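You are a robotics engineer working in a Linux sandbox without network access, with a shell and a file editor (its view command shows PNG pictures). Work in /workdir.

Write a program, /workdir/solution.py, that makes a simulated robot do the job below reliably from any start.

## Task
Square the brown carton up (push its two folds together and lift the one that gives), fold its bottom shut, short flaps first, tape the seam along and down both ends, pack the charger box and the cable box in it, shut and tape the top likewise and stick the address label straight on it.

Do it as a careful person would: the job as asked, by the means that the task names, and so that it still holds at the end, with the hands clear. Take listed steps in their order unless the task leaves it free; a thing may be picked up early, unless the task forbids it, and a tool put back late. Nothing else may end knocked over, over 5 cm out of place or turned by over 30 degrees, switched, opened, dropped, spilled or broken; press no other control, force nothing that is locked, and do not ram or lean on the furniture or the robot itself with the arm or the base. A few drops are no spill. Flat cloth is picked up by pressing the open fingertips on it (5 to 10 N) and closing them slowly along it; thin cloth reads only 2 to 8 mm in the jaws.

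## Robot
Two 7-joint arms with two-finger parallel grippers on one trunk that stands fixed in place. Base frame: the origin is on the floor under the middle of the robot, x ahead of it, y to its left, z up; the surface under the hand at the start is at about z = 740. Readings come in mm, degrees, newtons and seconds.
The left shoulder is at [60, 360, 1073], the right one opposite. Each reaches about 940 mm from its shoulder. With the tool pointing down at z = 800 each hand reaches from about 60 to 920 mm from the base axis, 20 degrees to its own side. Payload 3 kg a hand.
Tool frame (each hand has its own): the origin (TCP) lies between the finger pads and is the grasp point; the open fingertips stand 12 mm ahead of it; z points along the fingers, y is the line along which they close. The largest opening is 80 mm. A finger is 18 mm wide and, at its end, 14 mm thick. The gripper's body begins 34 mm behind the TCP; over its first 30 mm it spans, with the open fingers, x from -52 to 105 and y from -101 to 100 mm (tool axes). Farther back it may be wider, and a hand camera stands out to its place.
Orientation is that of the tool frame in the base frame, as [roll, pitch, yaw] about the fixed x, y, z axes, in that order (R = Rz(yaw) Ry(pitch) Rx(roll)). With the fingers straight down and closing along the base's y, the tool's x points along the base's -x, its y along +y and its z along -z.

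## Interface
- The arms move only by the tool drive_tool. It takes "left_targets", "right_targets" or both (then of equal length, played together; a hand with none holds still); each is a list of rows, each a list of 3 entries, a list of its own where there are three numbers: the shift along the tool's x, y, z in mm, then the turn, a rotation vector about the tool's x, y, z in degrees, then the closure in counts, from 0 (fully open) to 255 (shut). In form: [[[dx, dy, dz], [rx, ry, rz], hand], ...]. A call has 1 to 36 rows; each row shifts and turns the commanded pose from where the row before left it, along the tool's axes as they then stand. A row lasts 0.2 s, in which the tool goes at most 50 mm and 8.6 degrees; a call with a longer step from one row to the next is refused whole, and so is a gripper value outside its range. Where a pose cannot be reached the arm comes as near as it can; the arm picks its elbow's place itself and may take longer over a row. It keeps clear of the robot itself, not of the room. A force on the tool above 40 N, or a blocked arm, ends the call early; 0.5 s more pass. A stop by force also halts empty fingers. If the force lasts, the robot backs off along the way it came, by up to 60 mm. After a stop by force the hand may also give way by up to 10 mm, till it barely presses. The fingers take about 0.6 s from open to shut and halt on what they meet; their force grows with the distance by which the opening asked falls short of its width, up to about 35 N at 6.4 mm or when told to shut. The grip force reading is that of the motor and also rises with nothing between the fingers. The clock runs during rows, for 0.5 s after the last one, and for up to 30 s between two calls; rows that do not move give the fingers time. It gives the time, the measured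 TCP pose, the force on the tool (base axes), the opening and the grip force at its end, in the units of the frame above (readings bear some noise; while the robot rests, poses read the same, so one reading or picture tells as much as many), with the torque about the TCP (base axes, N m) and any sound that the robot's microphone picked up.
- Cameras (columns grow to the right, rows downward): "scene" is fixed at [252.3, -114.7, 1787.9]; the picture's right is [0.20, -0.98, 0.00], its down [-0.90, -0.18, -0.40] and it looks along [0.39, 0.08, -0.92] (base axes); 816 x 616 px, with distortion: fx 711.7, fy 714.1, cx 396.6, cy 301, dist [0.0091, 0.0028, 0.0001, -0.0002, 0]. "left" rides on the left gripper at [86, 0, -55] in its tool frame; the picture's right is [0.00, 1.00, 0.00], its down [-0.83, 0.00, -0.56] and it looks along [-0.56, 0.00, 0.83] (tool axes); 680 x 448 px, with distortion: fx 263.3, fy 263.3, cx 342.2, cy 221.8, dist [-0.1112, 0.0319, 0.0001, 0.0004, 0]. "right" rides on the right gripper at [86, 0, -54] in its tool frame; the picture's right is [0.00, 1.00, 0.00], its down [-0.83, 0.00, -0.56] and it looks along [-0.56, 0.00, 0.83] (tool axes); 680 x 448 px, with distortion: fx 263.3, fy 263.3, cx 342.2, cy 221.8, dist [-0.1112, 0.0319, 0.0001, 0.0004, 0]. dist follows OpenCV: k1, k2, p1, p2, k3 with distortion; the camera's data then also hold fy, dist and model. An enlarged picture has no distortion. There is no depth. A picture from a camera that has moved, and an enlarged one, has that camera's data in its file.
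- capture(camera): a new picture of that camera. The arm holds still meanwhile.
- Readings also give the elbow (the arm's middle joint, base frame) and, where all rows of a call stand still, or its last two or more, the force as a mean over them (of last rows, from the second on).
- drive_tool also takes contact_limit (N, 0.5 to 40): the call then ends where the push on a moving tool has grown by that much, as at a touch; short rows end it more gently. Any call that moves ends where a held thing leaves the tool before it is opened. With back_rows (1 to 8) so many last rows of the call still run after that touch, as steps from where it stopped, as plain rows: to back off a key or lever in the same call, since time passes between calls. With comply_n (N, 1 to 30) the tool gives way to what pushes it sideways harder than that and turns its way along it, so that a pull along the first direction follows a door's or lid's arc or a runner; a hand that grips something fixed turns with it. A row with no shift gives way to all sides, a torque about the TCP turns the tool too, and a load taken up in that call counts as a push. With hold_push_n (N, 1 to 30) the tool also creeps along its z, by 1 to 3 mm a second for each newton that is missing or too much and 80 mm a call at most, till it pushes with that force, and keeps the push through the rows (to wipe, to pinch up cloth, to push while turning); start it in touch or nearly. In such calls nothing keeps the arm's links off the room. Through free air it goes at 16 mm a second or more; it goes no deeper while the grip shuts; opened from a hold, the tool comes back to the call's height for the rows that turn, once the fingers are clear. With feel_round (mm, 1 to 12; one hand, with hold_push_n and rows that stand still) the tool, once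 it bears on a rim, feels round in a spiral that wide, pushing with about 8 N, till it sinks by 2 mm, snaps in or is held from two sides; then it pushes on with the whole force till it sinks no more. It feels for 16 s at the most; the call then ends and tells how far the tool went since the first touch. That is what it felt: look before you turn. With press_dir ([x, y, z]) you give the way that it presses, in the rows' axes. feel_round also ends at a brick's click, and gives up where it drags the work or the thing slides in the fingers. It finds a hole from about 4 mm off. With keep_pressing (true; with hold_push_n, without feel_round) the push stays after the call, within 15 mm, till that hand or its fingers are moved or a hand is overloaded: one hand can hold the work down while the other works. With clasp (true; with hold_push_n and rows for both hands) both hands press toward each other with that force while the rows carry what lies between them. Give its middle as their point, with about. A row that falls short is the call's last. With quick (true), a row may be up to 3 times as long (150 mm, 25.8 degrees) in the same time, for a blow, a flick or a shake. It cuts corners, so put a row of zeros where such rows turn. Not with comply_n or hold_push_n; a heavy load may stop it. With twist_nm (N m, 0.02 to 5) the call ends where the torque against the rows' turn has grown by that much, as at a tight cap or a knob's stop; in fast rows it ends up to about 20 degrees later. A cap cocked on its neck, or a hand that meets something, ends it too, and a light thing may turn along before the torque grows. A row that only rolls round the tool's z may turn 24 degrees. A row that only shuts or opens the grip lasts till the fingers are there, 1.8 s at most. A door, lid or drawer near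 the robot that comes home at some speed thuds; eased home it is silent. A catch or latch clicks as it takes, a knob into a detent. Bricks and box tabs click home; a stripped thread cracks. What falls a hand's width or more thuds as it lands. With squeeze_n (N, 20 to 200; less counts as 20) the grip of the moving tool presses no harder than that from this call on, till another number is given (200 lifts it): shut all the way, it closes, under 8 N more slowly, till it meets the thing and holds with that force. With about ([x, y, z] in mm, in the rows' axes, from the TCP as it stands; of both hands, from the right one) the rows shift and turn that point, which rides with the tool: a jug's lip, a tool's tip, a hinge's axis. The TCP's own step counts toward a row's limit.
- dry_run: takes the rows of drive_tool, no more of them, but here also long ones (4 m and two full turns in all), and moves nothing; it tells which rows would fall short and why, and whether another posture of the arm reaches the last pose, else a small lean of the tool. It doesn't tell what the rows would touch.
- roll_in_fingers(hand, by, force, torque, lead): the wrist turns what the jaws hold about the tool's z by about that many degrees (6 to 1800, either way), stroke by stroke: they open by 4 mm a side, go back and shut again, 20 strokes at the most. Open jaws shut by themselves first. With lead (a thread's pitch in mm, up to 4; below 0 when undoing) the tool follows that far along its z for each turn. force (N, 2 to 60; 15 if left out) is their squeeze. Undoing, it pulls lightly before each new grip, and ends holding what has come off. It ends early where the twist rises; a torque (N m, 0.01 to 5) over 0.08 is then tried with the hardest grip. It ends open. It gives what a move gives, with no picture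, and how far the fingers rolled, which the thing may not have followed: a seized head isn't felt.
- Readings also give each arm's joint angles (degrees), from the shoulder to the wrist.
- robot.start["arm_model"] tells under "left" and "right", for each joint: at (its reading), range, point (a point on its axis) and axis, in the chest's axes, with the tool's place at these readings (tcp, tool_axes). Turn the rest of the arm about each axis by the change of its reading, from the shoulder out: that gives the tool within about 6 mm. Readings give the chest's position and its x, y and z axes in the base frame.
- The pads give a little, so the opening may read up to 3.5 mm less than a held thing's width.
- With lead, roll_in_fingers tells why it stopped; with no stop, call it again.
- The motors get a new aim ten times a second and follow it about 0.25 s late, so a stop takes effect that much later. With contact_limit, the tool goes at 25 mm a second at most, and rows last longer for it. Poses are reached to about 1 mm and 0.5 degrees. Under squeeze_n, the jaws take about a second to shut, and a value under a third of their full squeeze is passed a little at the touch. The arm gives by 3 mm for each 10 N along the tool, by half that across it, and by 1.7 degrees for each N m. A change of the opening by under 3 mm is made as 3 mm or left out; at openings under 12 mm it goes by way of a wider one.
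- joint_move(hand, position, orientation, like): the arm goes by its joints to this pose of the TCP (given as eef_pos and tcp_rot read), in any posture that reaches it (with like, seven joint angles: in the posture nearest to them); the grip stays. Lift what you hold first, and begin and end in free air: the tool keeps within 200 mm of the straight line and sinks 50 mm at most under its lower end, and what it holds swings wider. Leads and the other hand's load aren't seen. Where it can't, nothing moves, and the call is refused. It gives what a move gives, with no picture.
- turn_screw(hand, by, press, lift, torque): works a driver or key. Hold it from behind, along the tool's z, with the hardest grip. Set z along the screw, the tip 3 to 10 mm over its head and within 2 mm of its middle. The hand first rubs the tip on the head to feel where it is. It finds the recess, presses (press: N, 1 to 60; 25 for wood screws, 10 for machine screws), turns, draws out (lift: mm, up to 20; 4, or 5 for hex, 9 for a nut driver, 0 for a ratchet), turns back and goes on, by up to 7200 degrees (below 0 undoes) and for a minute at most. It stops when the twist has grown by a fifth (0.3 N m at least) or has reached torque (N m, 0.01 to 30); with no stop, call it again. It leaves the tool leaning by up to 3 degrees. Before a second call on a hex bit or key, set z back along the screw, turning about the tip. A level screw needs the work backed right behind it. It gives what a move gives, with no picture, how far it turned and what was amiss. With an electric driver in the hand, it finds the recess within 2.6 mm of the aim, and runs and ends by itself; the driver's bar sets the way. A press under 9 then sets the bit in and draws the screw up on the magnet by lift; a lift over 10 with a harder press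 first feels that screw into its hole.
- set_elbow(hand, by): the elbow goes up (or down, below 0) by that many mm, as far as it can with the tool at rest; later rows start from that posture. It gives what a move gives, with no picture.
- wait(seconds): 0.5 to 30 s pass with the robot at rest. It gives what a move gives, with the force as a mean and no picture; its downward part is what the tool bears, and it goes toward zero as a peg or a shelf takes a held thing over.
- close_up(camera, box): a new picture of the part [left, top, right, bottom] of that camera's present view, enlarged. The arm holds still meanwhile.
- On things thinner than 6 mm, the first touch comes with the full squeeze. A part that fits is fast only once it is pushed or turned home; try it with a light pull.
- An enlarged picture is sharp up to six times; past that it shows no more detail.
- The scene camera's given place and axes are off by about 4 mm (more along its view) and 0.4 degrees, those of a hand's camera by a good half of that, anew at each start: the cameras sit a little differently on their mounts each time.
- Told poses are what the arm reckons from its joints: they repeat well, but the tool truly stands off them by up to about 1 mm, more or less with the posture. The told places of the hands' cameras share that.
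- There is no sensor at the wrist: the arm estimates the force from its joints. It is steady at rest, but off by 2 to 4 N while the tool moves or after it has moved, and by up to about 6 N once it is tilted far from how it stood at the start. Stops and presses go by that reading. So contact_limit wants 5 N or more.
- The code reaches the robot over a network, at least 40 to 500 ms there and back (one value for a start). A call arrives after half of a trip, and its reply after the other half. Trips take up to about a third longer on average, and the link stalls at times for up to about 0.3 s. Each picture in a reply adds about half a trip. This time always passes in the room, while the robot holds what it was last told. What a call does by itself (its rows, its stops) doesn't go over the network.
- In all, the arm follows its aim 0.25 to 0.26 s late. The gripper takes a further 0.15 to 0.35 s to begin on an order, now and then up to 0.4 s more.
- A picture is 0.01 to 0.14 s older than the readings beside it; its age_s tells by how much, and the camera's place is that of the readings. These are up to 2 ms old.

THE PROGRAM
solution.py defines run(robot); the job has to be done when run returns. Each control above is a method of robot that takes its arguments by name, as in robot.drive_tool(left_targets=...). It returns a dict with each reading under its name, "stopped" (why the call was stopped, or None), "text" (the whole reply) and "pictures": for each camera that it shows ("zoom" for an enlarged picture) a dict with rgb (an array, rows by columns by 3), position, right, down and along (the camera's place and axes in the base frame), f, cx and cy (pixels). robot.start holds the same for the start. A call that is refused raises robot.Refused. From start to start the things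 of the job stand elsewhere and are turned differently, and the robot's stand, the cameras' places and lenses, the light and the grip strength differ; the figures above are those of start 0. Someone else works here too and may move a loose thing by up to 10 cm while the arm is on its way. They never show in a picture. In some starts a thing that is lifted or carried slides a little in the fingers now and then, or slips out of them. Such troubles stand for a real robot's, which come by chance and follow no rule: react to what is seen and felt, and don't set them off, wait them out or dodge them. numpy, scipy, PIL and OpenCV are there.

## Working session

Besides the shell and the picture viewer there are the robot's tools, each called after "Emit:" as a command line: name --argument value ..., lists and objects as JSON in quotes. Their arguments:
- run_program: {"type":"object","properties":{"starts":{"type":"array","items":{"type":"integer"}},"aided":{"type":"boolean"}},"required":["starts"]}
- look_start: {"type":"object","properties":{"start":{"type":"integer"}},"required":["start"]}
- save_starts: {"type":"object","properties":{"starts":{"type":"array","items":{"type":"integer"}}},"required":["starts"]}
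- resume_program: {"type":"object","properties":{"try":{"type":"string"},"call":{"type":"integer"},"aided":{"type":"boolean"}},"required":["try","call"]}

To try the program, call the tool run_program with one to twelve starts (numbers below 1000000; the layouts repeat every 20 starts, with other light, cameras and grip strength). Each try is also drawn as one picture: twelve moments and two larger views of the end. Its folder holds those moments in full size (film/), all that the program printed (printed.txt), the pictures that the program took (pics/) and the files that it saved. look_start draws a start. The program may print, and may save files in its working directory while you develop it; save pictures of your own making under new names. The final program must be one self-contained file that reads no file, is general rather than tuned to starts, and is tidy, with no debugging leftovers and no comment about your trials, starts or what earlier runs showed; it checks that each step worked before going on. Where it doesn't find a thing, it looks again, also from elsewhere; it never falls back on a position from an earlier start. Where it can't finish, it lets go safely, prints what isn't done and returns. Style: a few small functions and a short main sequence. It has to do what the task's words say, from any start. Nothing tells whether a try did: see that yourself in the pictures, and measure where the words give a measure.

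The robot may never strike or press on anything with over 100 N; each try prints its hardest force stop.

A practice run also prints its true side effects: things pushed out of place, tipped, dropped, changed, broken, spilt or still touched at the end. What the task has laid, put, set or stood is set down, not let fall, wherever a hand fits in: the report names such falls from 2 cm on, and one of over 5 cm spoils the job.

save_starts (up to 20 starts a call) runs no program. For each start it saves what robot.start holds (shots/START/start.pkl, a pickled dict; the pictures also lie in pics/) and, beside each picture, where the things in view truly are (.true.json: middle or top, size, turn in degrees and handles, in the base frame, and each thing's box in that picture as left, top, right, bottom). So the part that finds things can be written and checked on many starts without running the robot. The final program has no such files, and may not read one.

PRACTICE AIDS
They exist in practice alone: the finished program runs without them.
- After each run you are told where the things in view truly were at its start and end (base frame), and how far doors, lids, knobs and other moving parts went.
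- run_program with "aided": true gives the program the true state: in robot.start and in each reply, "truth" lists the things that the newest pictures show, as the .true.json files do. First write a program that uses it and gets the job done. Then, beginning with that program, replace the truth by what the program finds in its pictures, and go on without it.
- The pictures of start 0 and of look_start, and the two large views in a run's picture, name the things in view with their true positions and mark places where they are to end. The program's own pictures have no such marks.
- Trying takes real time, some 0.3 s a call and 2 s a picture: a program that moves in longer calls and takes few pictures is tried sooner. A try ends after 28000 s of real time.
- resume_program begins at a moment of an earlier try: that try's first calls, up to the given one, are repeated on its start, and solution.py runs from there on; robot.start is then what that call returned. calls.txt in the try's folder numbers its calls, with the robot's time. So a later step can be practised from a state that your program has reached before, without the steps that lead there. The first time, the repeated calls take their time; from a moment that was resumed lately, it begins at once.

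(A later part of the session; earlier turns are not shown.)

View /workdir/pics/m.png

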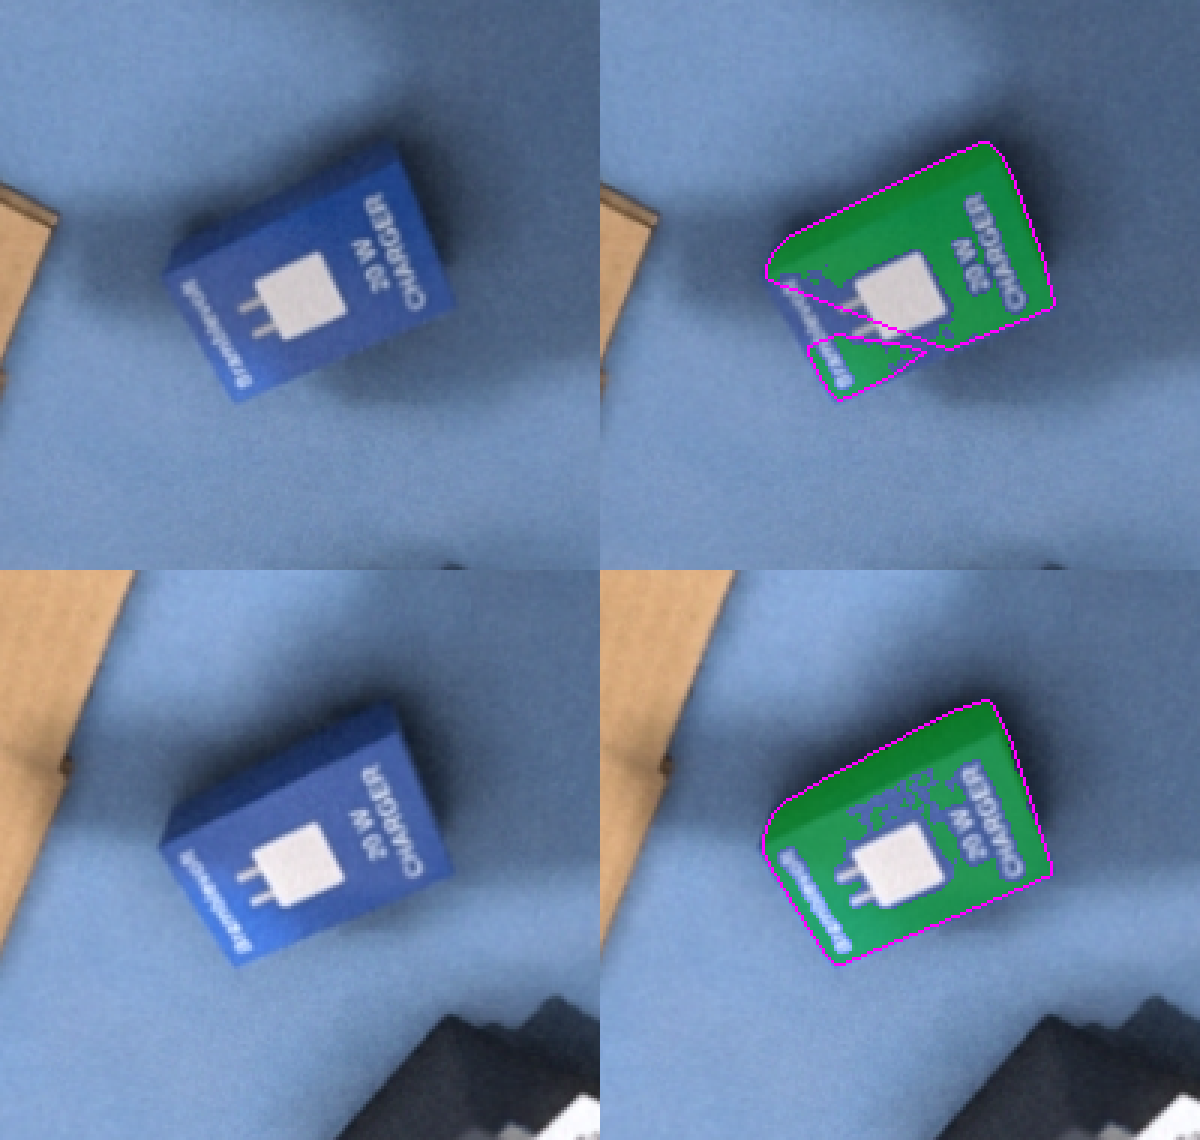

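```bash
cd /workdir/dev; wc -l p/*.py; cat p/2_see.py
```

```text
   291 p/1_base.py
   313 p/2_see.py
    58 p/2_truth.py
   724 p/3_steps.py
    46 p/4_main.py
    83 p/5_dev.py
     0 p/6_peek.py
    83 p/7_all.py
    50 p/x1.py
    10 p/x10.py
    50 p/x1_keep.py
    20 p/x2.py
    42 p/x3.py
    26 p/x4.py
    26 p/x5.py
    33 p/x6.py
    41 p/x7.py
    31 p/x8.py
    31 p/x9.py
  1958 total


# ---------------------------------------------------------------- seeing

FINGER_ROW = 282  # below this row a hand's camera sees its own fingers
# For each kind of thing: its colour, the height to aim at, the distance and slant to look from.
KINDS = {'flat': ('card', 8, 470, 19), 'tube': ('card', 90, 470, 36), 'open': ('card', 50, 440, 19),
         'shut': ('card', 40, 400, 19), 'gun': ('red', 40, 370, 19), 'label': ('white', 75, 240, 19),
         'charger': ('blue', 25, 280, 19), 'cable': ('orange', 20, 280, 19)}
SHAPES = {'tube': [(90,), (50,), (10,)], 'gun': [(0,), (180,)],
          **dict.fromkeys(BOXES, [(0,), (90,), ON_END])}


def block(along, across, up):
    return np.array(list(itertools.product(along, across, up)), float)


def box_size(name, box):
    length, width, height = BOXES[name]
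    if box.shape == ON_END:
        return height, width, length
    return (length, height, width) if box.tipped() else (length, width, height)


def outline(kind, place, middle):
    """The convex parts of a thing, each as its corners (along, across, up)."""
    length, width, span, shape = HALF_LENGTH + CARD, HALF_WIDTH + CARD, LONG_HINGE + FLAP, place.shape
    if kind == 'flat':
        return [block((-170, 170), (-span + 1, span - 1), (0, 8))]
    if kind == 'tube':
        base = block((-length, length), (-span + 1, span - 1), [0])
        return [np.r_[base, base + [2 * HALF_WIDTH * cos(shape[0]), 0, 2 * width * sin(shape[0])]]]
    if kind == 'shut':
        return [block((-length, length), (-width, width), (0, middle + TOP_UP))]
    if kind == 'open':
        parts = [block((-length, length), (-width, width), (0, middle + SHORT_HINGE))]
        for angle, out, half, side, up in ((shape[0], Y, HALF_WIDTH, X * (HALF_LENGTH - CARD), LONG_HINGE),
                                           (shape[1], X, HALF_LENGTH, Y * (HALF_WIDTH - CARD), SHORT_HINGE)):
            parts += [np.array([on_flap(way * half + (middle + up) * Z + end * side, way, angle, radius, off)
                                for end, radius, off in block((-1, 1), (0, FLAP), (0, CARD))])
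                      for way in (out, -out)]
        return parts
    if kind == 'gun':
        ring = np.array([heading(angle) for angle in range(0, 360, 12)])
        handle = ring[:, [2, 0, 1]] * [0, 11.3, 18] + [0, -16, 29]
        hub = 35.5 * ring + [36, 8.5, 53]
        if place.tipped():
            return [part * [1, -1, 1] for part in (np.r_[handle - [149, 0, 5], handle - 26 * X], hub)]
        return [np.r_[handle - 152 * X, handle - 26 * X], hub]
    if kind == 'label':
        return [block((-LABEL_LENGTH / 2, LABEL_LENGTH / 2), (-LABEL_WIDTH / 2, LABEL_WIDTH / 2),
                      [middle + FEEDER_HEIGHT])]
    length, width, height = box_size(kind, place)
    return [block((-length / 2, length / 2), (-width / 2, width / 2), (middle, middle + height))]


class View:
    """A picture from a hand's camera, freed of distortion, with its colours told from the table's.

    Unless the table's tone is given, it is taken from the picture, and the part with the fingers is left out.
    """

    def __init__(self, picture, offset=0.0, tone=None):
        self.lens = np.array([[picture['f'], 0, picture['cx']], [0, picture['fy'], picture['cy']], [0, 0, 1]])
        self.eye = picture['position'] + offset
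        self.axes = np.column_stack([picture['right'], picture['down'], picture['along']])
        rgb = cv2.undistort(picture['rgb'], self.lens, picture['dist'])[:None if tone else FINGER_ROW]
        r, g, b = cv2.split(np.log(cv2.GaussianBlur(rgb.astype(np.float32), (0, 0), 0.7) + 4))
        table = b - r >= min(0.2, np.percentile(b - r, 90))
        self.tone = tone or [np.median(part[table]) for part in (r - g, b - g, g)]
        red, blue, light = (part - level for part, level in zip((r - g, b - g, g), self.tone))
        self.light, self.red = light, red
        clipped = rgb[..., 0] > 220
        self.masks = {'table': np.hypot(red, blue) < 0.13,
                      'card': (blue < -0.42) & (red < 0.76),
                      'red': (red > 0.62) & (red + 0.8 * blue > 0.42),
                      'orange': ((red > 0.6) | clipped & (blue < -0.64)) & (red + 0.8 * blue < 0.42),
                      'blue': blue - red > 0.3,
                      'white': (light > 0.3) & (blue < -0.08) & (blue > -0.4),
                      'shaded white': (light > 0.05) & (blue < -0.08) & (blue > -0.4)}

    def pixels(self, points):
        seen = (points - self.eye) @ self.axes @ self.lens.T
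        return seen[..., :2] / np.maximum(seen[..., 2:], 1)

    def point(self, pixel, up):
        ray = self.axes @ np.linalg.solve(self.lens, [*pixel, 1])
        return self.eye + ray * (TABLE + up - self.eye[2]) / ray[2]

    def draw(self, place, parts):
        canvas = np.zeros(self.light.shape, np.uint8)
        for part in parts:
            corners = self.pixels(place.at() + part @ np.array([place.u, place.v, Z]))
            hull = cv2.convexHull(np.round(16 * corners).astype(np.int32))
            cv2.fillConvexPoly(canvas, hull, 255, cv2.LINE_AA, 4)
        return canvas

    def silhouette(self, kind, place, middle):
        drawn = self.draw(place, outline(kind, place, middle))
        if kind == 'gun' and place.tipped():  # its grey side plate then lies on top
            return cv2.subtract(drawn, self.draw(place, [block((-39, 75), (-22, 32), [55])]))
        return drawn

    def sample(self, image, points):
        spots = self.pixels(points).astype(np.float32)
        return cv2.remap(image, spots, None, cv2.INTER_LINEAR, borderMode=cv2.BORDER_REPLICATE)

    def blobs(self, colour, join=True):
        """The largest patches of a colour, their holes filled; the gun's two red ones are joined."""
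        mask = self.masks[colour].astype(np.uint8)
        solid = cv2.morphologyEx(mask, cv2.MORPH_OPEN, np.ones((3, 3)))
        if colour in ('blue', 'orange'):  # takes in the thin, pale rims round the print
            solid = (mask if colour == 'blue' else self.red > 0.5) & cv2.dilate(solid, np.ones((11, 11)))
        if colour == 'card':
            solid = cv2.dilate(solid, cv2.getStructuringElement(cv2.MORPH_CROSS, (3, 3)))
        mask = cv2.morphologyEx(solid, cv2.MORPH_CLOSE, np.ones((5, 5)))
        contours = cv2.findContours(mask, cv2.RETR_EXTERNAL, cv2.CHAIN_APPROX_SIMPLE)[0]
        contours = sorted((c for c in contours if cv2.contourArea(c) > 150), key=cv2.contourArea, reverse=True)[:6]
        if colour not in ('card', 'red'):
            contours = [cv2.convexHull(contour) for contour in contours]
        blobs = [cv2.drawContours(np.zeros_like(mask), [contour], -1, 255, cv2.FILLED) for contour in contours]
        return [blobs[0] | blobs[1]] if colour == 'red' and join and len(blobs) > 1 else blobs

    def centre(self, patch, up):
        sums = cv2.moments(patch)
        return self.point(np.array([sums['m10'], sums['m01']]) / max(sums['m00'], 1), up)[:2]

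    def support(self, kind, place, middle):
        """How many more pixels within the thing's outline at this place have its colour than the table's."""
        drawn = self.silhouette(kind, place, middle) > 127
        return self.masks[KINDS[kind][0]][drawn].sum() - self.masks['table'][drawn].sum()

    def has_inside(self, name, box, carton, floor):
        """Whether a good part of a box shows within the walls of the open carton."""
        length, width, height = box_size(name, box)
        inside, lid = (self.draw(carton, [block((-a, a), (-b, b), [floor + height])]) > 127
                       for a, b in ((HALF_LENGTH, HALF_WIDTH), (width / 2, length / 2)))
        return (inside & self.masks[KINDS[name][0]] & (self.light > -1.1)).sum() > 0.35 * lid.sum()

    def find(self, kind, guess=Place(0, 0, 0), middle=0.0):
        """The place where the thing's outline best covers a patch of its colour, or None."""
        colour, up = KINDS[kind][:2]
        period = 360 if kind == 'gun' else 180

        def drawn(numbers):
            return self.silhouette(kind, Place(*numbers), middle)

        def misfit(numbers, blob):
            difference = cv2.blur(cv2.subtract(drawn(numbers), blob, dtype=cv2.CV_32F), (7, 7))
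            return cv2.norm(difference, cv2.NORM_L2SQR) / cv2.norm(blob, cv2.NORM_L2SQR)

        def centred(spot, *angles):
            numbers = np.r_[spot, angles]
            for _ in range(3):
                numbers[:2] += np.clip(spot - self.centre(drawn(numbers), up + middle), -80, 80)
            return numbers

        def refined(numbers, blob, sizes):
            free, fixed = np.split(numbers, [5 if colour == 'card' else 3])
            for size in sizes:
                free = minimize(lambda trial: misfit(np.r_[trial, fixed], blob), free, method='Nelder-Mead', options={
                    'initial_simplex': free + size * np.eye(len(free) + 1, len(free)),
                    'xatol': size / 20, 'fatol': 1, 'maxfev': 200}).x
            return misfit(np.r_[free, fixed], blob), (*free, *fixed)

        fits, blobs = [], self.blobs(colour) + (self.blobs('shaded white') if colour == 'white' else [])
        if kind == 'shut':  # the label may cut a notch into the patch
            blobs += [cv2.fillConvexPoly(blob.copy(), cv2.convexHull(cv2.findNonZero(blob)), 255) for blob in blobs]
        if colour in ('white', 'orange'):  # a piece of floor or tape may look right where the picture cuts it
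            blobs = [blob for blob in blobs if blob.sum() == blob[1:-1, 1:-1].sum()]
        if colour == 'orange':  # and so may the tape that is drawn on the board at the back
            blobs = [blob for blob in blobs if self.centre(blob, up) @ [1, -0.2] < 830]
        shapes = SHAPES.get(kind, [guess.shape])
        if kind == 'open':
            shapes += [(angle, guess.shape[1]) for angle in (-40, 5, 55) if abs(angle - guess.shape[0]) > 25]
        for blob, shape in itertools.product(blobs, shapes):
            spot = self.centre(blob, up + middle)
            starts = [centred(spot, guess.yaw + wrap(turn, period), *shape) for turn in range(0, period, 12)]
            costs = [misfit(start, blob) for start in starts]
            fits += [(*refined(starts[i], blob, (20, 6)), blob) for i in {0, *np.argsort(costs)[:6 if kind == 'gun' else 1]}
                     if costs[i] < 1]
        least, numbers, blob = min(fits, key=lambda fit: fit[0], default=(1, (), None))
        if least > 0.3:
            return None
        if colour == 'card':  # the tape roll may adjoin the patch
            blob = blob & cv2.dilate(drawn(numbers), np.ones((19, 19)))
        least, numbers = refined(numbers, blob, (4, 2))
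        if least > 0.1:
            return None
        if kind == 'flat':
            return self.by_slits(Place(*numbers))
        return Place(*numbers) if kind in ('tube', 'gun') else Place(*numbers).facing(guess.yaw)

    def gun_on_edge(self):
        """The place of the roll of a gun that does not lie flat, u pointing away from the handle, or None."""
        for tape, red in itertools.product(self.blobs('orange'), self.blobs('red', join=False)):
            if np.any(red & cv2.dilate(tape, np.ones((31, 31)))) and (red & tape).sum() < red.sum() / 2:
                handle = self.centre(red, 35)
                way = self.centre(tape, 95) - handle
                way /= np.hypot(*way)
                back = min((self.point(pixel, 75)[:2] - handle) @ way for pixel in np.argwhere(tape.T)[::5])
                return Place(*(handle + way * (back + 62)), np.degrees(np.arctan2(way[1], way[0])), *ON_EDGE)
        return None

    def by_slits(self, flat):
        """Turns the flat carton's u to the fold that gives: the dark slits between the flaps lie off the other way."""
        def light(slit):
            points = block(np.arange(-8, 9) + slit, np.r_[-112:-58:3, 60:114:3], [8]) @ [flat.u, flat.v, Z]
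            return self.sample(self.light, (flat.at() + points).reshape(17, -1, 3)).mean(axis=1)

        return Place(flat.x, flat.y, flat.yaw + (0 if np.ptp(light(-30)) > np.ptp(light(30)) else 180))


def view_pose(hand, point, distance, slant=19, side=0):
    """A pose from which the hand's camera sees the point: from the robot, or turned to its own side."""
    lean = max(slant - 19, np.interp(reach(hand, point), [620, 820], [0, 18]))
    ahead = heading(-HANDS[hand] * side)
    eye = point + distance * (Z * cos(lean + 19) - ahead * sin(lean + 19))
    return tool_pose(eye, ahead * sin(lean) - Z * cos(lean), -ahead, CAMERA)


def snap(arms, hand, close=False):
    picture = arms.robot.capture(camera=hand)['pictures'][hand]
    view = View(picture, arms.pose(hand)[1] @ arms.camera_offset[hand], arms.table_tone[hand] if close else None)
    arms.table_tone[hand] = view.tone
    return view


def look(arms, hand, kind, guess, middle=0.0, farther=0.0, side=0):
    _, up, distance, slant = KINDS[kind]
    with suppress(OutOfReach):
        arms.fly(**{hand: view_pose(hand, guess.at(up=up + middle), distance + farther, slant, side)})
    view = snap(arms, hand)
    return view.find(kind, guess, middle) or (view.gun_on_edge() if kind == 'gun' else None)


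def locate(arms, hand, kind, guess, middle=0.0):
    """Finds a thing from close above; if it is not where it was, looks from farther off and from elsewhere."""
    farther = max(540 - KINDS[kind][2], 100)
    wider = [(guess, farther, 0), (guess, farther, 70)]
    wider += [(Place(x, y * HANDS[hand], guess.yaw, *guess.shape), farther, 0)
              for x, y in ((480, 300), (700, 300), (580, 0))]
    for near in range(45, 96, 10):
        found = look(arms, hand, kind, guess, middle)
        close = found and found.distance(guess) < near
        while wider and not found:
            spot, farther, side = wider.pop(0)
            found = look(arms, hand, kind, spot, middle, farther, side)
        if not found:
            break
        guess = found
        if close:
            return guess
    raise Hitch(f'nothing of the kind "{kind}" is to be seen')


def confirm(arms, hands, kind, place, middle=0.0):
    """Makes sure, with the hands at a thing, that no other place nearby agrees better with what they see."""
    views = [snap(arms, hand, close=True) for hand in hands]
    nearby = [place.moved(far * heading(way)) for far in (30, 60, 90) for way in range(0, 360, 30)]
    here, *elsewhere = (sum(view.support(kind, spot, middle) for view in views) for spot in [place] + nearby)
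    if here <= (0.9 if KINDS[kind][0] == 'card' else 0.7) * max(0, *elsewhere):
        raise Hitch(f'the "{kind}" thing is no longer where it was')


def survey(arms, seen):
    """Finds all five things roughly, with both hands' cameras."""
    found = {}
    for x, left, right in ((640, 110, -400), (740, 220, -300), (520, 30, -480)):
        arms.fly(left=view_pose('left', np.array([x, left, TABLE]), 540),
                 right=view_pose('right', np.array([x, right, TABLE]), 540))
        views = {hand: snap(arms, hand) for hand in HANDS}
        for kind in ('flat', 'gun', 'label', 'charger', 'cable'):
            for hand in ('right', 'left') if kind in ('flat', 'gun') else HANDS:
                found[kind] = found.get(kind) or views[hand].find(kind)
        if all(found.values()):
            seen.update(found, carton=found['flat'], label=found['label'].facing(0))
            return arms.home('right')
    raise Hitch('not found: ' + ', '.join(kind for kind in found if not found[kind]))


def calibrate(arms, hand, flat):
    """Learns how the camera sits on its mount: its error turns with the hand, the carton stays."""
    places, turns = [], []
    for side in (100, 0):
        places.append(look(arms, hand, 'flat', flat, side=side))
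        turns.append(arms.pose(hand)[1][:2, :2])
    if all(places):
        offset = np.linalg.solve(turns[0] - turns[1], (places[1].at() - places[0].at())[:2])
        if np.linalg.norm(offset) < 10:
            arms.camera_offset[hand][:2] += offset


def handle_angle(arms):
    """How far the held gun's handle has swung up toward the camera, judged by how wide it looks."""
    picture = arms.robot.capture(camera='right')['pictures']['right']
    band = picture['rgb'][70:90, int(picture['cx'])::-1].astype(float)  # the half with the table behind it
    half = np.cumprod(band[..., 0] > 1.5 * band[..., 1:].max(axis=2), axis=1).sum(axis=1).mean()
    return np.degrees(np.arctan(0.64 - 0.145 * picture['f'] / max(half, 1)))


def tape_gaps(arms, carton, middle):
    """Looks from both ends, and counts how many of 20 spots on the seam and the end walls show no tape."""
    top, end, gaps = middle + TOP_UP, HALF_LENGTH + CARD, 0
    for way in (-1, 1):
        eye = carton.at(way * (end + 115), 0, top + 170)
        arms.fly(left=tool_pose(eye, -Z, way * X, CAMERA))
        view = snap(arms, 'left')
        spots = [(along, top) for along in range(5, 96, 15)] + [(end, top - down) for down in (16, 24, 32)]
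        left, strip, right = view.sample(view.red, np.array(
            [[carton.at(way * along, across, up) for along, up in spots] for across in (48, 0, -48)]))
        gaps += np.sum(strip - (left + right) / 2 < 0.09)
    return gaps
```

```bash
cd /workdir/dev; cat t42.py; cat t20.py; cat p/1_base.py
```

```text
from vtest import *
ims=[]
for f in sys.argv[2:]:
    r,n=f.split(':'); d=pickle.load(open(f'/workdir/runs/{r}/look_{int(n):03d}.pkl','rb')); v=View(d['pic'],d['offset'])
    im=cv2.undistort(d['pic']['rgb'],v.lens,d['pic']['dist'])[:FINGER_ROW,:,::-1].copy(); raw=im.copy()
    col=sys.argv[1]
    im[v.masks[col]]=im[v.masks[col]]*0.5+np.array([0,100,0])
    for i,b in enumerate(v.blobs(col)):
        cs=cv2.findContours(b,cv2.RETR_EXTERNAL,cv2.CHAIN_APPROX_SIMPLE)[0]; cv2.drawContours(im,cs,-1,(255,0,255),1)
    ims+=[cv2.resize(x[60:250,240:440],None,fx=3,fy=3,interpolation=cv2.INTER_NEAREST) for x in (raw,im)]
    print(v.tone)
cv2.imwrite('/workdir/pics/m.png',np.vstack([np.hstack(ims[i:i+2]) for i in range(0,len(ims),2)]))
from vtest import *
from multiprocessing import Pool
def one(f):
    d=pickle.load(open(f,'rb'))
    if 'kind' not in d or d['kind'] not in sys.argv[2].split(','): return None
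    v=View(d['pic'],d['offset']); t=time.time(); p=v.find(d['kind'],Place(0,0,d['yaw'],*d['shape']),d['middle']); t=time.time()-t; o=d['found']
    same=(p is None and o is None) or (p and o and np.hypot(p.x-o[0],p.y-o[1])<1.5 and abs(wrap(p.yaw-o[2],360 if d['kind'] in('gun','flat') else 180))<1 and (d['kind'] not in ('gun','charger','cable') or tuple(p.shape)==tuple(o[3:])))
    return bool(same),f"{f[14:]} {d['kind']} {o and np.round(o,1)} {p and np.round([p.x,p.y,wrap(p.yaw),*p.shape],1)} {t:.1f}s"
with Pool(4) as P: r=[x for x in P.map(one,sorted(glob.glob(f'/workdir/runs/{sys.argv[1]}*/look_*.pkl'))) if x]
print(len(r),'looks'); [print('DIFF',s) for ok,s in r if not ok]
"""Squares up, tapes, packs, shuts and labels the brown carton.

Lengths are in mm, angles in degrees, forces in N, all in the base frame.
A pose is a pair (position of the TCP, rotation matrix of the tool).
"""
import itertools
from contextlib import suppress

import cv2
import numpy as np
from scipy.optimize import minimize
from scipy.spatial.transform import Rotation

X, Y, Z = np.eye(3)
HANDS = {'left': 1, 'right': -1}
TABLE = 740.0
DOWN = np.diag([-1.0, 1.0, -1.0])
HOME = {'left': np.array([430.0, 330.0, 1120.0]), 'right': np.array([430.0, -380.0, 1120.0])}
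EASY_POSTURE = [0, -30, 0, 145, 0, 65, 0]

# The carton: half its inner length and width, its card, its flaps, and how far the
# hinges of the long and the short flaps lie from the middle of the walls.
HALF_LENGTH, HALF_WIDTH, CARD, FLAP = 100.0, 70.0, 3.0, 71.0
LONG_HINGE, SHORT_HINGE = 50.5, 47.0
BOTTOM_UP, TOP_UP = LONG_HINGE + FLAP - 0.7, LONG_HINGE + CARD  # height of the walls' middle
BOXES = {'charger': (85.0, 52.0, 36.0), 'cable': (100.0, 48.0, 26.0)}
GUN_GRIP, GUN_NOSE = (-44.0, -16.0, 27.0), (147.0, -61.0, 0.0)  # in the frame of the lying gun
ON_EDGE, ON_END = (90,), (270,)  # the shapes of a gun and of a box that have fallen and stand upright
FOLDED = (50, 90)  # the shape of a carton whose flaps have all been folded and have sprung back
CAMERA = np.array([86.0, 0.0, -55.0])  # in the tool frame
ROLLER, ROLLER_RADIUS = np.array([-186.0, -35.5, 0.0]), 11.0  # in the tool frame
LABEL_LENGTH, LABEL_WIDTH, LABEL_TAB, FEEDER_HEIGHT = 114.0, 76.0, 37.0, 75.0


class Hitch(Exception):
    """A step did not go as it should."""


class OutOfReach(Hitch):
    """A hand fell well short of its pose."""


# ---------------------------------------------------------------- geometry

def sin(angle):
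    return np.sin(np.radians(angle))


def cos(angle):
    return np.cos(np.radians(angle))


def wrap(angle, period=360):
    return (angle + period / 2) % period - period / 2


def heading(angle):
    return np.array([cos(angle), sin(angle), 0.0])


def spin(axis, angle):
    return Rotation.from_rotvec(np.asarray(axis) * angle, degrees=True).as_matrix()


def turn_between(start, end):
    return Rotation.from_matrix(start.T @ end).as_rotvec(degrees=True)


def tool_pose(point, fingers, camera, at=(0, 0, 0)):
    """The pose with the tool's z and x along the given ways and its point `at` on `point`."""
    side = np.cross(fingers, camera)
    side /= np.linalg.norm(side)
    axes = np.column_stack([np.cross(side, fingers), side, fingers])
    return point - axes @ at, axes


def shifted(pose, by):
    return pose[0] + by, pose[1]


def reach(hand, point):
    """How far a point lies from a shoulder, seen from above."""
    return np.hypot(point[0] - 60, point[1] - 360 * HANDS[hand])


def lean_and_roll(hand, axes):
    """Splits a tool's turn from DOWN into a lean and a roll (camera inward is positive)."""
    across = np.cross(-Z, axes[:, 2])
    size = np.linalg.norm(across)
    lean = across / max(size, 1e-9) * np.degrees(np.arctan2(size, -axes[2, 2]))
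    camera = spin(lean, -1) @ axes[:, 0]
    return lean, np.degrees(np.arctan2(-HANDS[hand] * camera[1], -camera[0]))


class Place:
    """Where a thing stands on the table: u is its long way, v points to the left of that.

    `shape` holds angles: a tube's corner, an open carton's long and short flaps, or how far
    a small thing has tipped over about its long way.
    """

    def __init__(self, x, y, yaw, *shape):
        self.x, self.y, self.yaw, self.shape = x, y, yaw, shape
        self.u, self.v = heading(yaw), heading(yaw + 90)

    def at(self, along=0.0, across=0.0, up=0.0):
        return np.array([self.x, self.y, TABLE + up]) + along * self.u + across * self.v

    def distance(self, other):
        return np.hypot(self.x - other.x, self.y - other.y)

    def is_at(self, other, mm, degrees):
        return self.distance(other) < mm and abs(wrap(self.yaw - other.yaw)) < degrees

    def tipped(self):
        return self.shape[0] > 0

    def gapes(self):
        return bool(self.shape) and self.shape[0] < 28

    def shaped(self, *shape):
        return Place(self.x, self.y, self.yaw, *shape)

    def moved(self, by):
        return Place(self.x + by[0], self.y + by[1], self.yaw, *self.shape)

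    def turned(self, by):
        return Place(self.x, self.y, self.yaw + by, *self.shape)

    def facing(self, yaw):
        """The same place of a thing with like ends, with u the way that is nearer to yaw."""
        return self.turned(yaw - self.yaw + wrap(self.yaw - yaw, 180))


# Where the work is done: in easy reach of both arms, in front of the things at the back.
FLAT_STATION = Place(468, -110, -103)
FLAP_STATION = Place(505, -40, 80)
TAPE_STATION = Place(522, -30, -8)
LABEL_STATION = Place(490, -130, 0)
LEFT_SIDING, RIGHT_SIDING = Place(490, 90, -8), Place(505, -165, 80)  # clear of a fallen gun or box
GUN_STATION = Place(545, -410, 0, 0)
PARKING = (Place(425, 245, 180, 0), Place(550, 245, 180, 0))
CLEAR_OF_FEEDER = -38 * X  # the left hand sticks out toward the label feeder as it turns the carton
HOLD = -55.0  # where along the seam the left hand holds the flaps down
ASIDE = 22.0  # how far to the side of the seam the label's middle goes


# ---------------------------------------------------------------- arms

class Arms:
    """Drives both hands along poses and keeps the last readings."""

    def __init__(self, robot):
        self.robot, self.reply, self.heard = robot, robot.start, ''
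        self.aim = {hand: self.pose(hand) for hand in HANDS}
        self.gap = {hand: 80.0 for hand in HANDS}
        self.camera_offset = {hand: np.zeros(3) for hand in HANDS}
        self.table_tone = {}  # for each hand's camera
        self.put_back = {}  # for each hand: how to set down what it took last

    def pose(self, hand):
        axes = Rotation.from_euler('xyz', self.reply[hand + '_tcp_rot'], degrees=True)
        return np.array(self.reply[hand + '_eef_pos']), axes.as_matrix()

    def opening(self, hand):
        return self.reply[hand + '_opening']

    def lift(self, hand):
        """The upward force on a hand."""
        return self.reply[hand + '_force'][2]

    def holds(self, hand):
        return self.gap[hand] == 0 and self.opening(hand) > 12

    def move(self, left=None, right=None, step=45.0, turn=8.0, rest=0, gap=None, **options):
        """Goes through a pose or a list of poses for each hand named, the hands in step."""
        paths = {hand: [self.aim[hand]] + (path if isinstance(path, list) else [path])
                 for hand, path in zip(HANDS, (left, right)) if path}
        rows = {hand: [] for hand in paths}
        for leg in range(1, max(map(len, paths.values()))):
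            ends = {hand: (path + path[-1:] * leg)[leg - 1:leg + 1] for hand, path in paths.items()}
            count = int(np.ceil(max(max(np.linalg.norm(b[0] - a[0]) / step,
                                        np.linalg.norm(turn_between(a[1], b[1])) / turn, 0.5)
                                    for a, b in ends.values())))
            for hand, (a, b) in ends.items():
                rows[hand] += [(a[0] + (b[0] - a[0]) * part, a[1] @ spin(turn_between(a[1], b[1]), part))
                               for part in np.arange(1, count + 1) / count]
        for hand in rows:
            rows[hand] += rows[hand][-1:] * rest
            self.gap[hand] = self.gap[hand] if gap is None else gap
        for first in range(0, len(rows[hand]), 36):
            self.drive({hand: poses[first:first + 36] for hand, poses in rows.items()}, dict(options))

    def drive(self, rows, order):
        """One call of drive_tool."""
        for hand, poses in rows.items():
            closure = int(round(255 * (1 - self.gap[hand] / 80)))
            order[hand + '_targets'] = [
                [(a[1].T @ (b[0] - a[0])).tolist(), turn_between(a[1], b[1]).tolist(), closure]
                for a, b in zip([self.aim[hand]] + poses, poses)]
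        self.reply = self.robot.drive_tool(**order)
        self.aim.update({hand: poses[-1] for hand, poses in rows.items()})
        lines = self.reply['text'].split('\n')
        self.heard += ' '.join(line for line in lines if line.startswith('heard'))
        if self.reply['stopped']:
            self.aim = {hand: self.pose(hand) for hand in HANDS}
            raise Hitch(self.reply['stopped'])
        short = [hand for hand in rows if any(line.startswith(hand) and 'short by' in line for line in lines)]
        self.aim.update({hand: self.pose(hand) for hand in short})
        for hand in short:
            (point, axes), wanted = self.aim[hand], rows[hand][-1]
            if np.linalg.norm(wanted[0] - point) > 12 or np.linalg.norm(turn_between(wanted[1], axes)) > 10:
                raise OutOfReach(f'the {hand} hand cannot reach')

    def fly(self, gap=None, step=45.0, **goals):
        """Goes through free air, each wrist rolling the way round that its joint allows."""
        ends, count = {}, 1
        for hand, (point, axes) in goals.items():
            lean, roll = lean_and_roll(hand, self.aim[hand][1])
            joint = self.reply[hand + '_joint angles'][6]
            start = np.r_[self.aim[hand][0], lean, joint + wrap(roll - joint)]
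            lean, roll = lean_and_roll(hand, axes)
            way = np.r_[point, lean, wrap(roll + 55) - 55] - start
            ends[hand] = start, way
            count = max(count, np.linalg.norm(way[:3]) / step, np.linalg.norm(way[3:]) / 7.9)
        parts = np.linspace(0, 1, int(np.ceil(count)) + 1)[1:, None]
        self.move(gap=gap, **{
            hand: [(s[:3], spin(s[3:6], 1) @ spin(Z, HANDS[hand] * s[6]) @ DOWN) for s in start + parts * way]
            for hand, (start, way) in ends.items()})

    def both(self, pairs, **how):
        """Moves through a list of (left pose, right pose)."""
        self.move(left=[pair[0] for pair in pairs], right=[pair[1] for pair in pairs], **how)

    def jaws(self, hand, gap, **options):
        """Opens or shuts the jaws. Their snap on a thing can trip the force stop, so they get a second go."""
        options.update({hand: self.aim[hand]}, gap=gap, rest=4)
        try:
            self.move(**options)
        except Hitch:
            self.move(**options)

    def lower(self, hand, pose, slowly=45.0):
        """Comes down on a pose, the last part by feel. Tells how far above it the hand met something."""
        self.move(step=30, rest=1, **{hand: shifted(pose, slowly * Z)})
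        try:
            self.move(contact_limit=10, step=5, **{hand: pose})
        except Hitch as stop:
            if 'as was asked' not in str(stop):
                raise
            self.aim[hand] = shifted(pose, (self.aim[hand][0][2] - pose[0][2]) * Z)
        return self.aim[hand][0][2] - pose[0][2]

    def home(self, *hands):
        """Draws the hands back, and resets an arm that is off its aim or whose joints have crept."""
        with suppress(OutOfReach):
            self.fly(**{hand: (HOME[hand], DOWN) for hand in hands or HANDS})
        for hand in hands or HANDS:
            if (np.abs(np.subtract(self.reply[hand + '_joint angles'], EASY_POSTURE)).max() > 28
                    or np.linalg.norm(self.pose(hand)[0] - HOME[hand]) > 2.5):
                self.reply = self.robot.joint_move(hand=hand, position=HOME[hand].tolist(),
                                                   orientation=[180, 0, 180], like=EASY_POSTURE)
                self.aim[hand] = HOME[hand], DOWN

    def withdraw(self):
        """Backs the hands off whatever they touch, sets down what they hold and draws them back."""
        self.reply = self.robot.wait(seconds=1)
        for hand in sorted(HANDS, key=lambda name: -self.aim[name][0][2]):
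            for action in (self.back_off, self.set_down, self.let_go, self.home):
                with suppress(Hitch, self.robot.Refused):
                    action(hand)

    def back_off(self, hand):
        point, axes = self.aim[hand]
        if self.opening(hand) < 12:
            self.jaws(hand, 20)
        point = point + 10 * Z - (25 * axes[:, 2] if axes[2, 2] > -0.45 else 0)
        self.move(step=20, **{hand: [(point, axes), (np.maximum(point, [0, -np.inf, TABLE + 280]), axes)]})

    def set_down(self, hand):
        if self.holds(hand):
            self.put_back[hand]()

    def let_go(self, hand):
        """What could not be put back is lowered where it is, till it touches something."""
        if self.holds(hand):
            point, axes = self.aim[hand]
            while point[2] > TABLE + 25 and self.lower(hand, (point := point - 20 * Z, axes), 20) < 1:
                pass
            self.jaws(hand, 80)
            self.back_off(hand)
```

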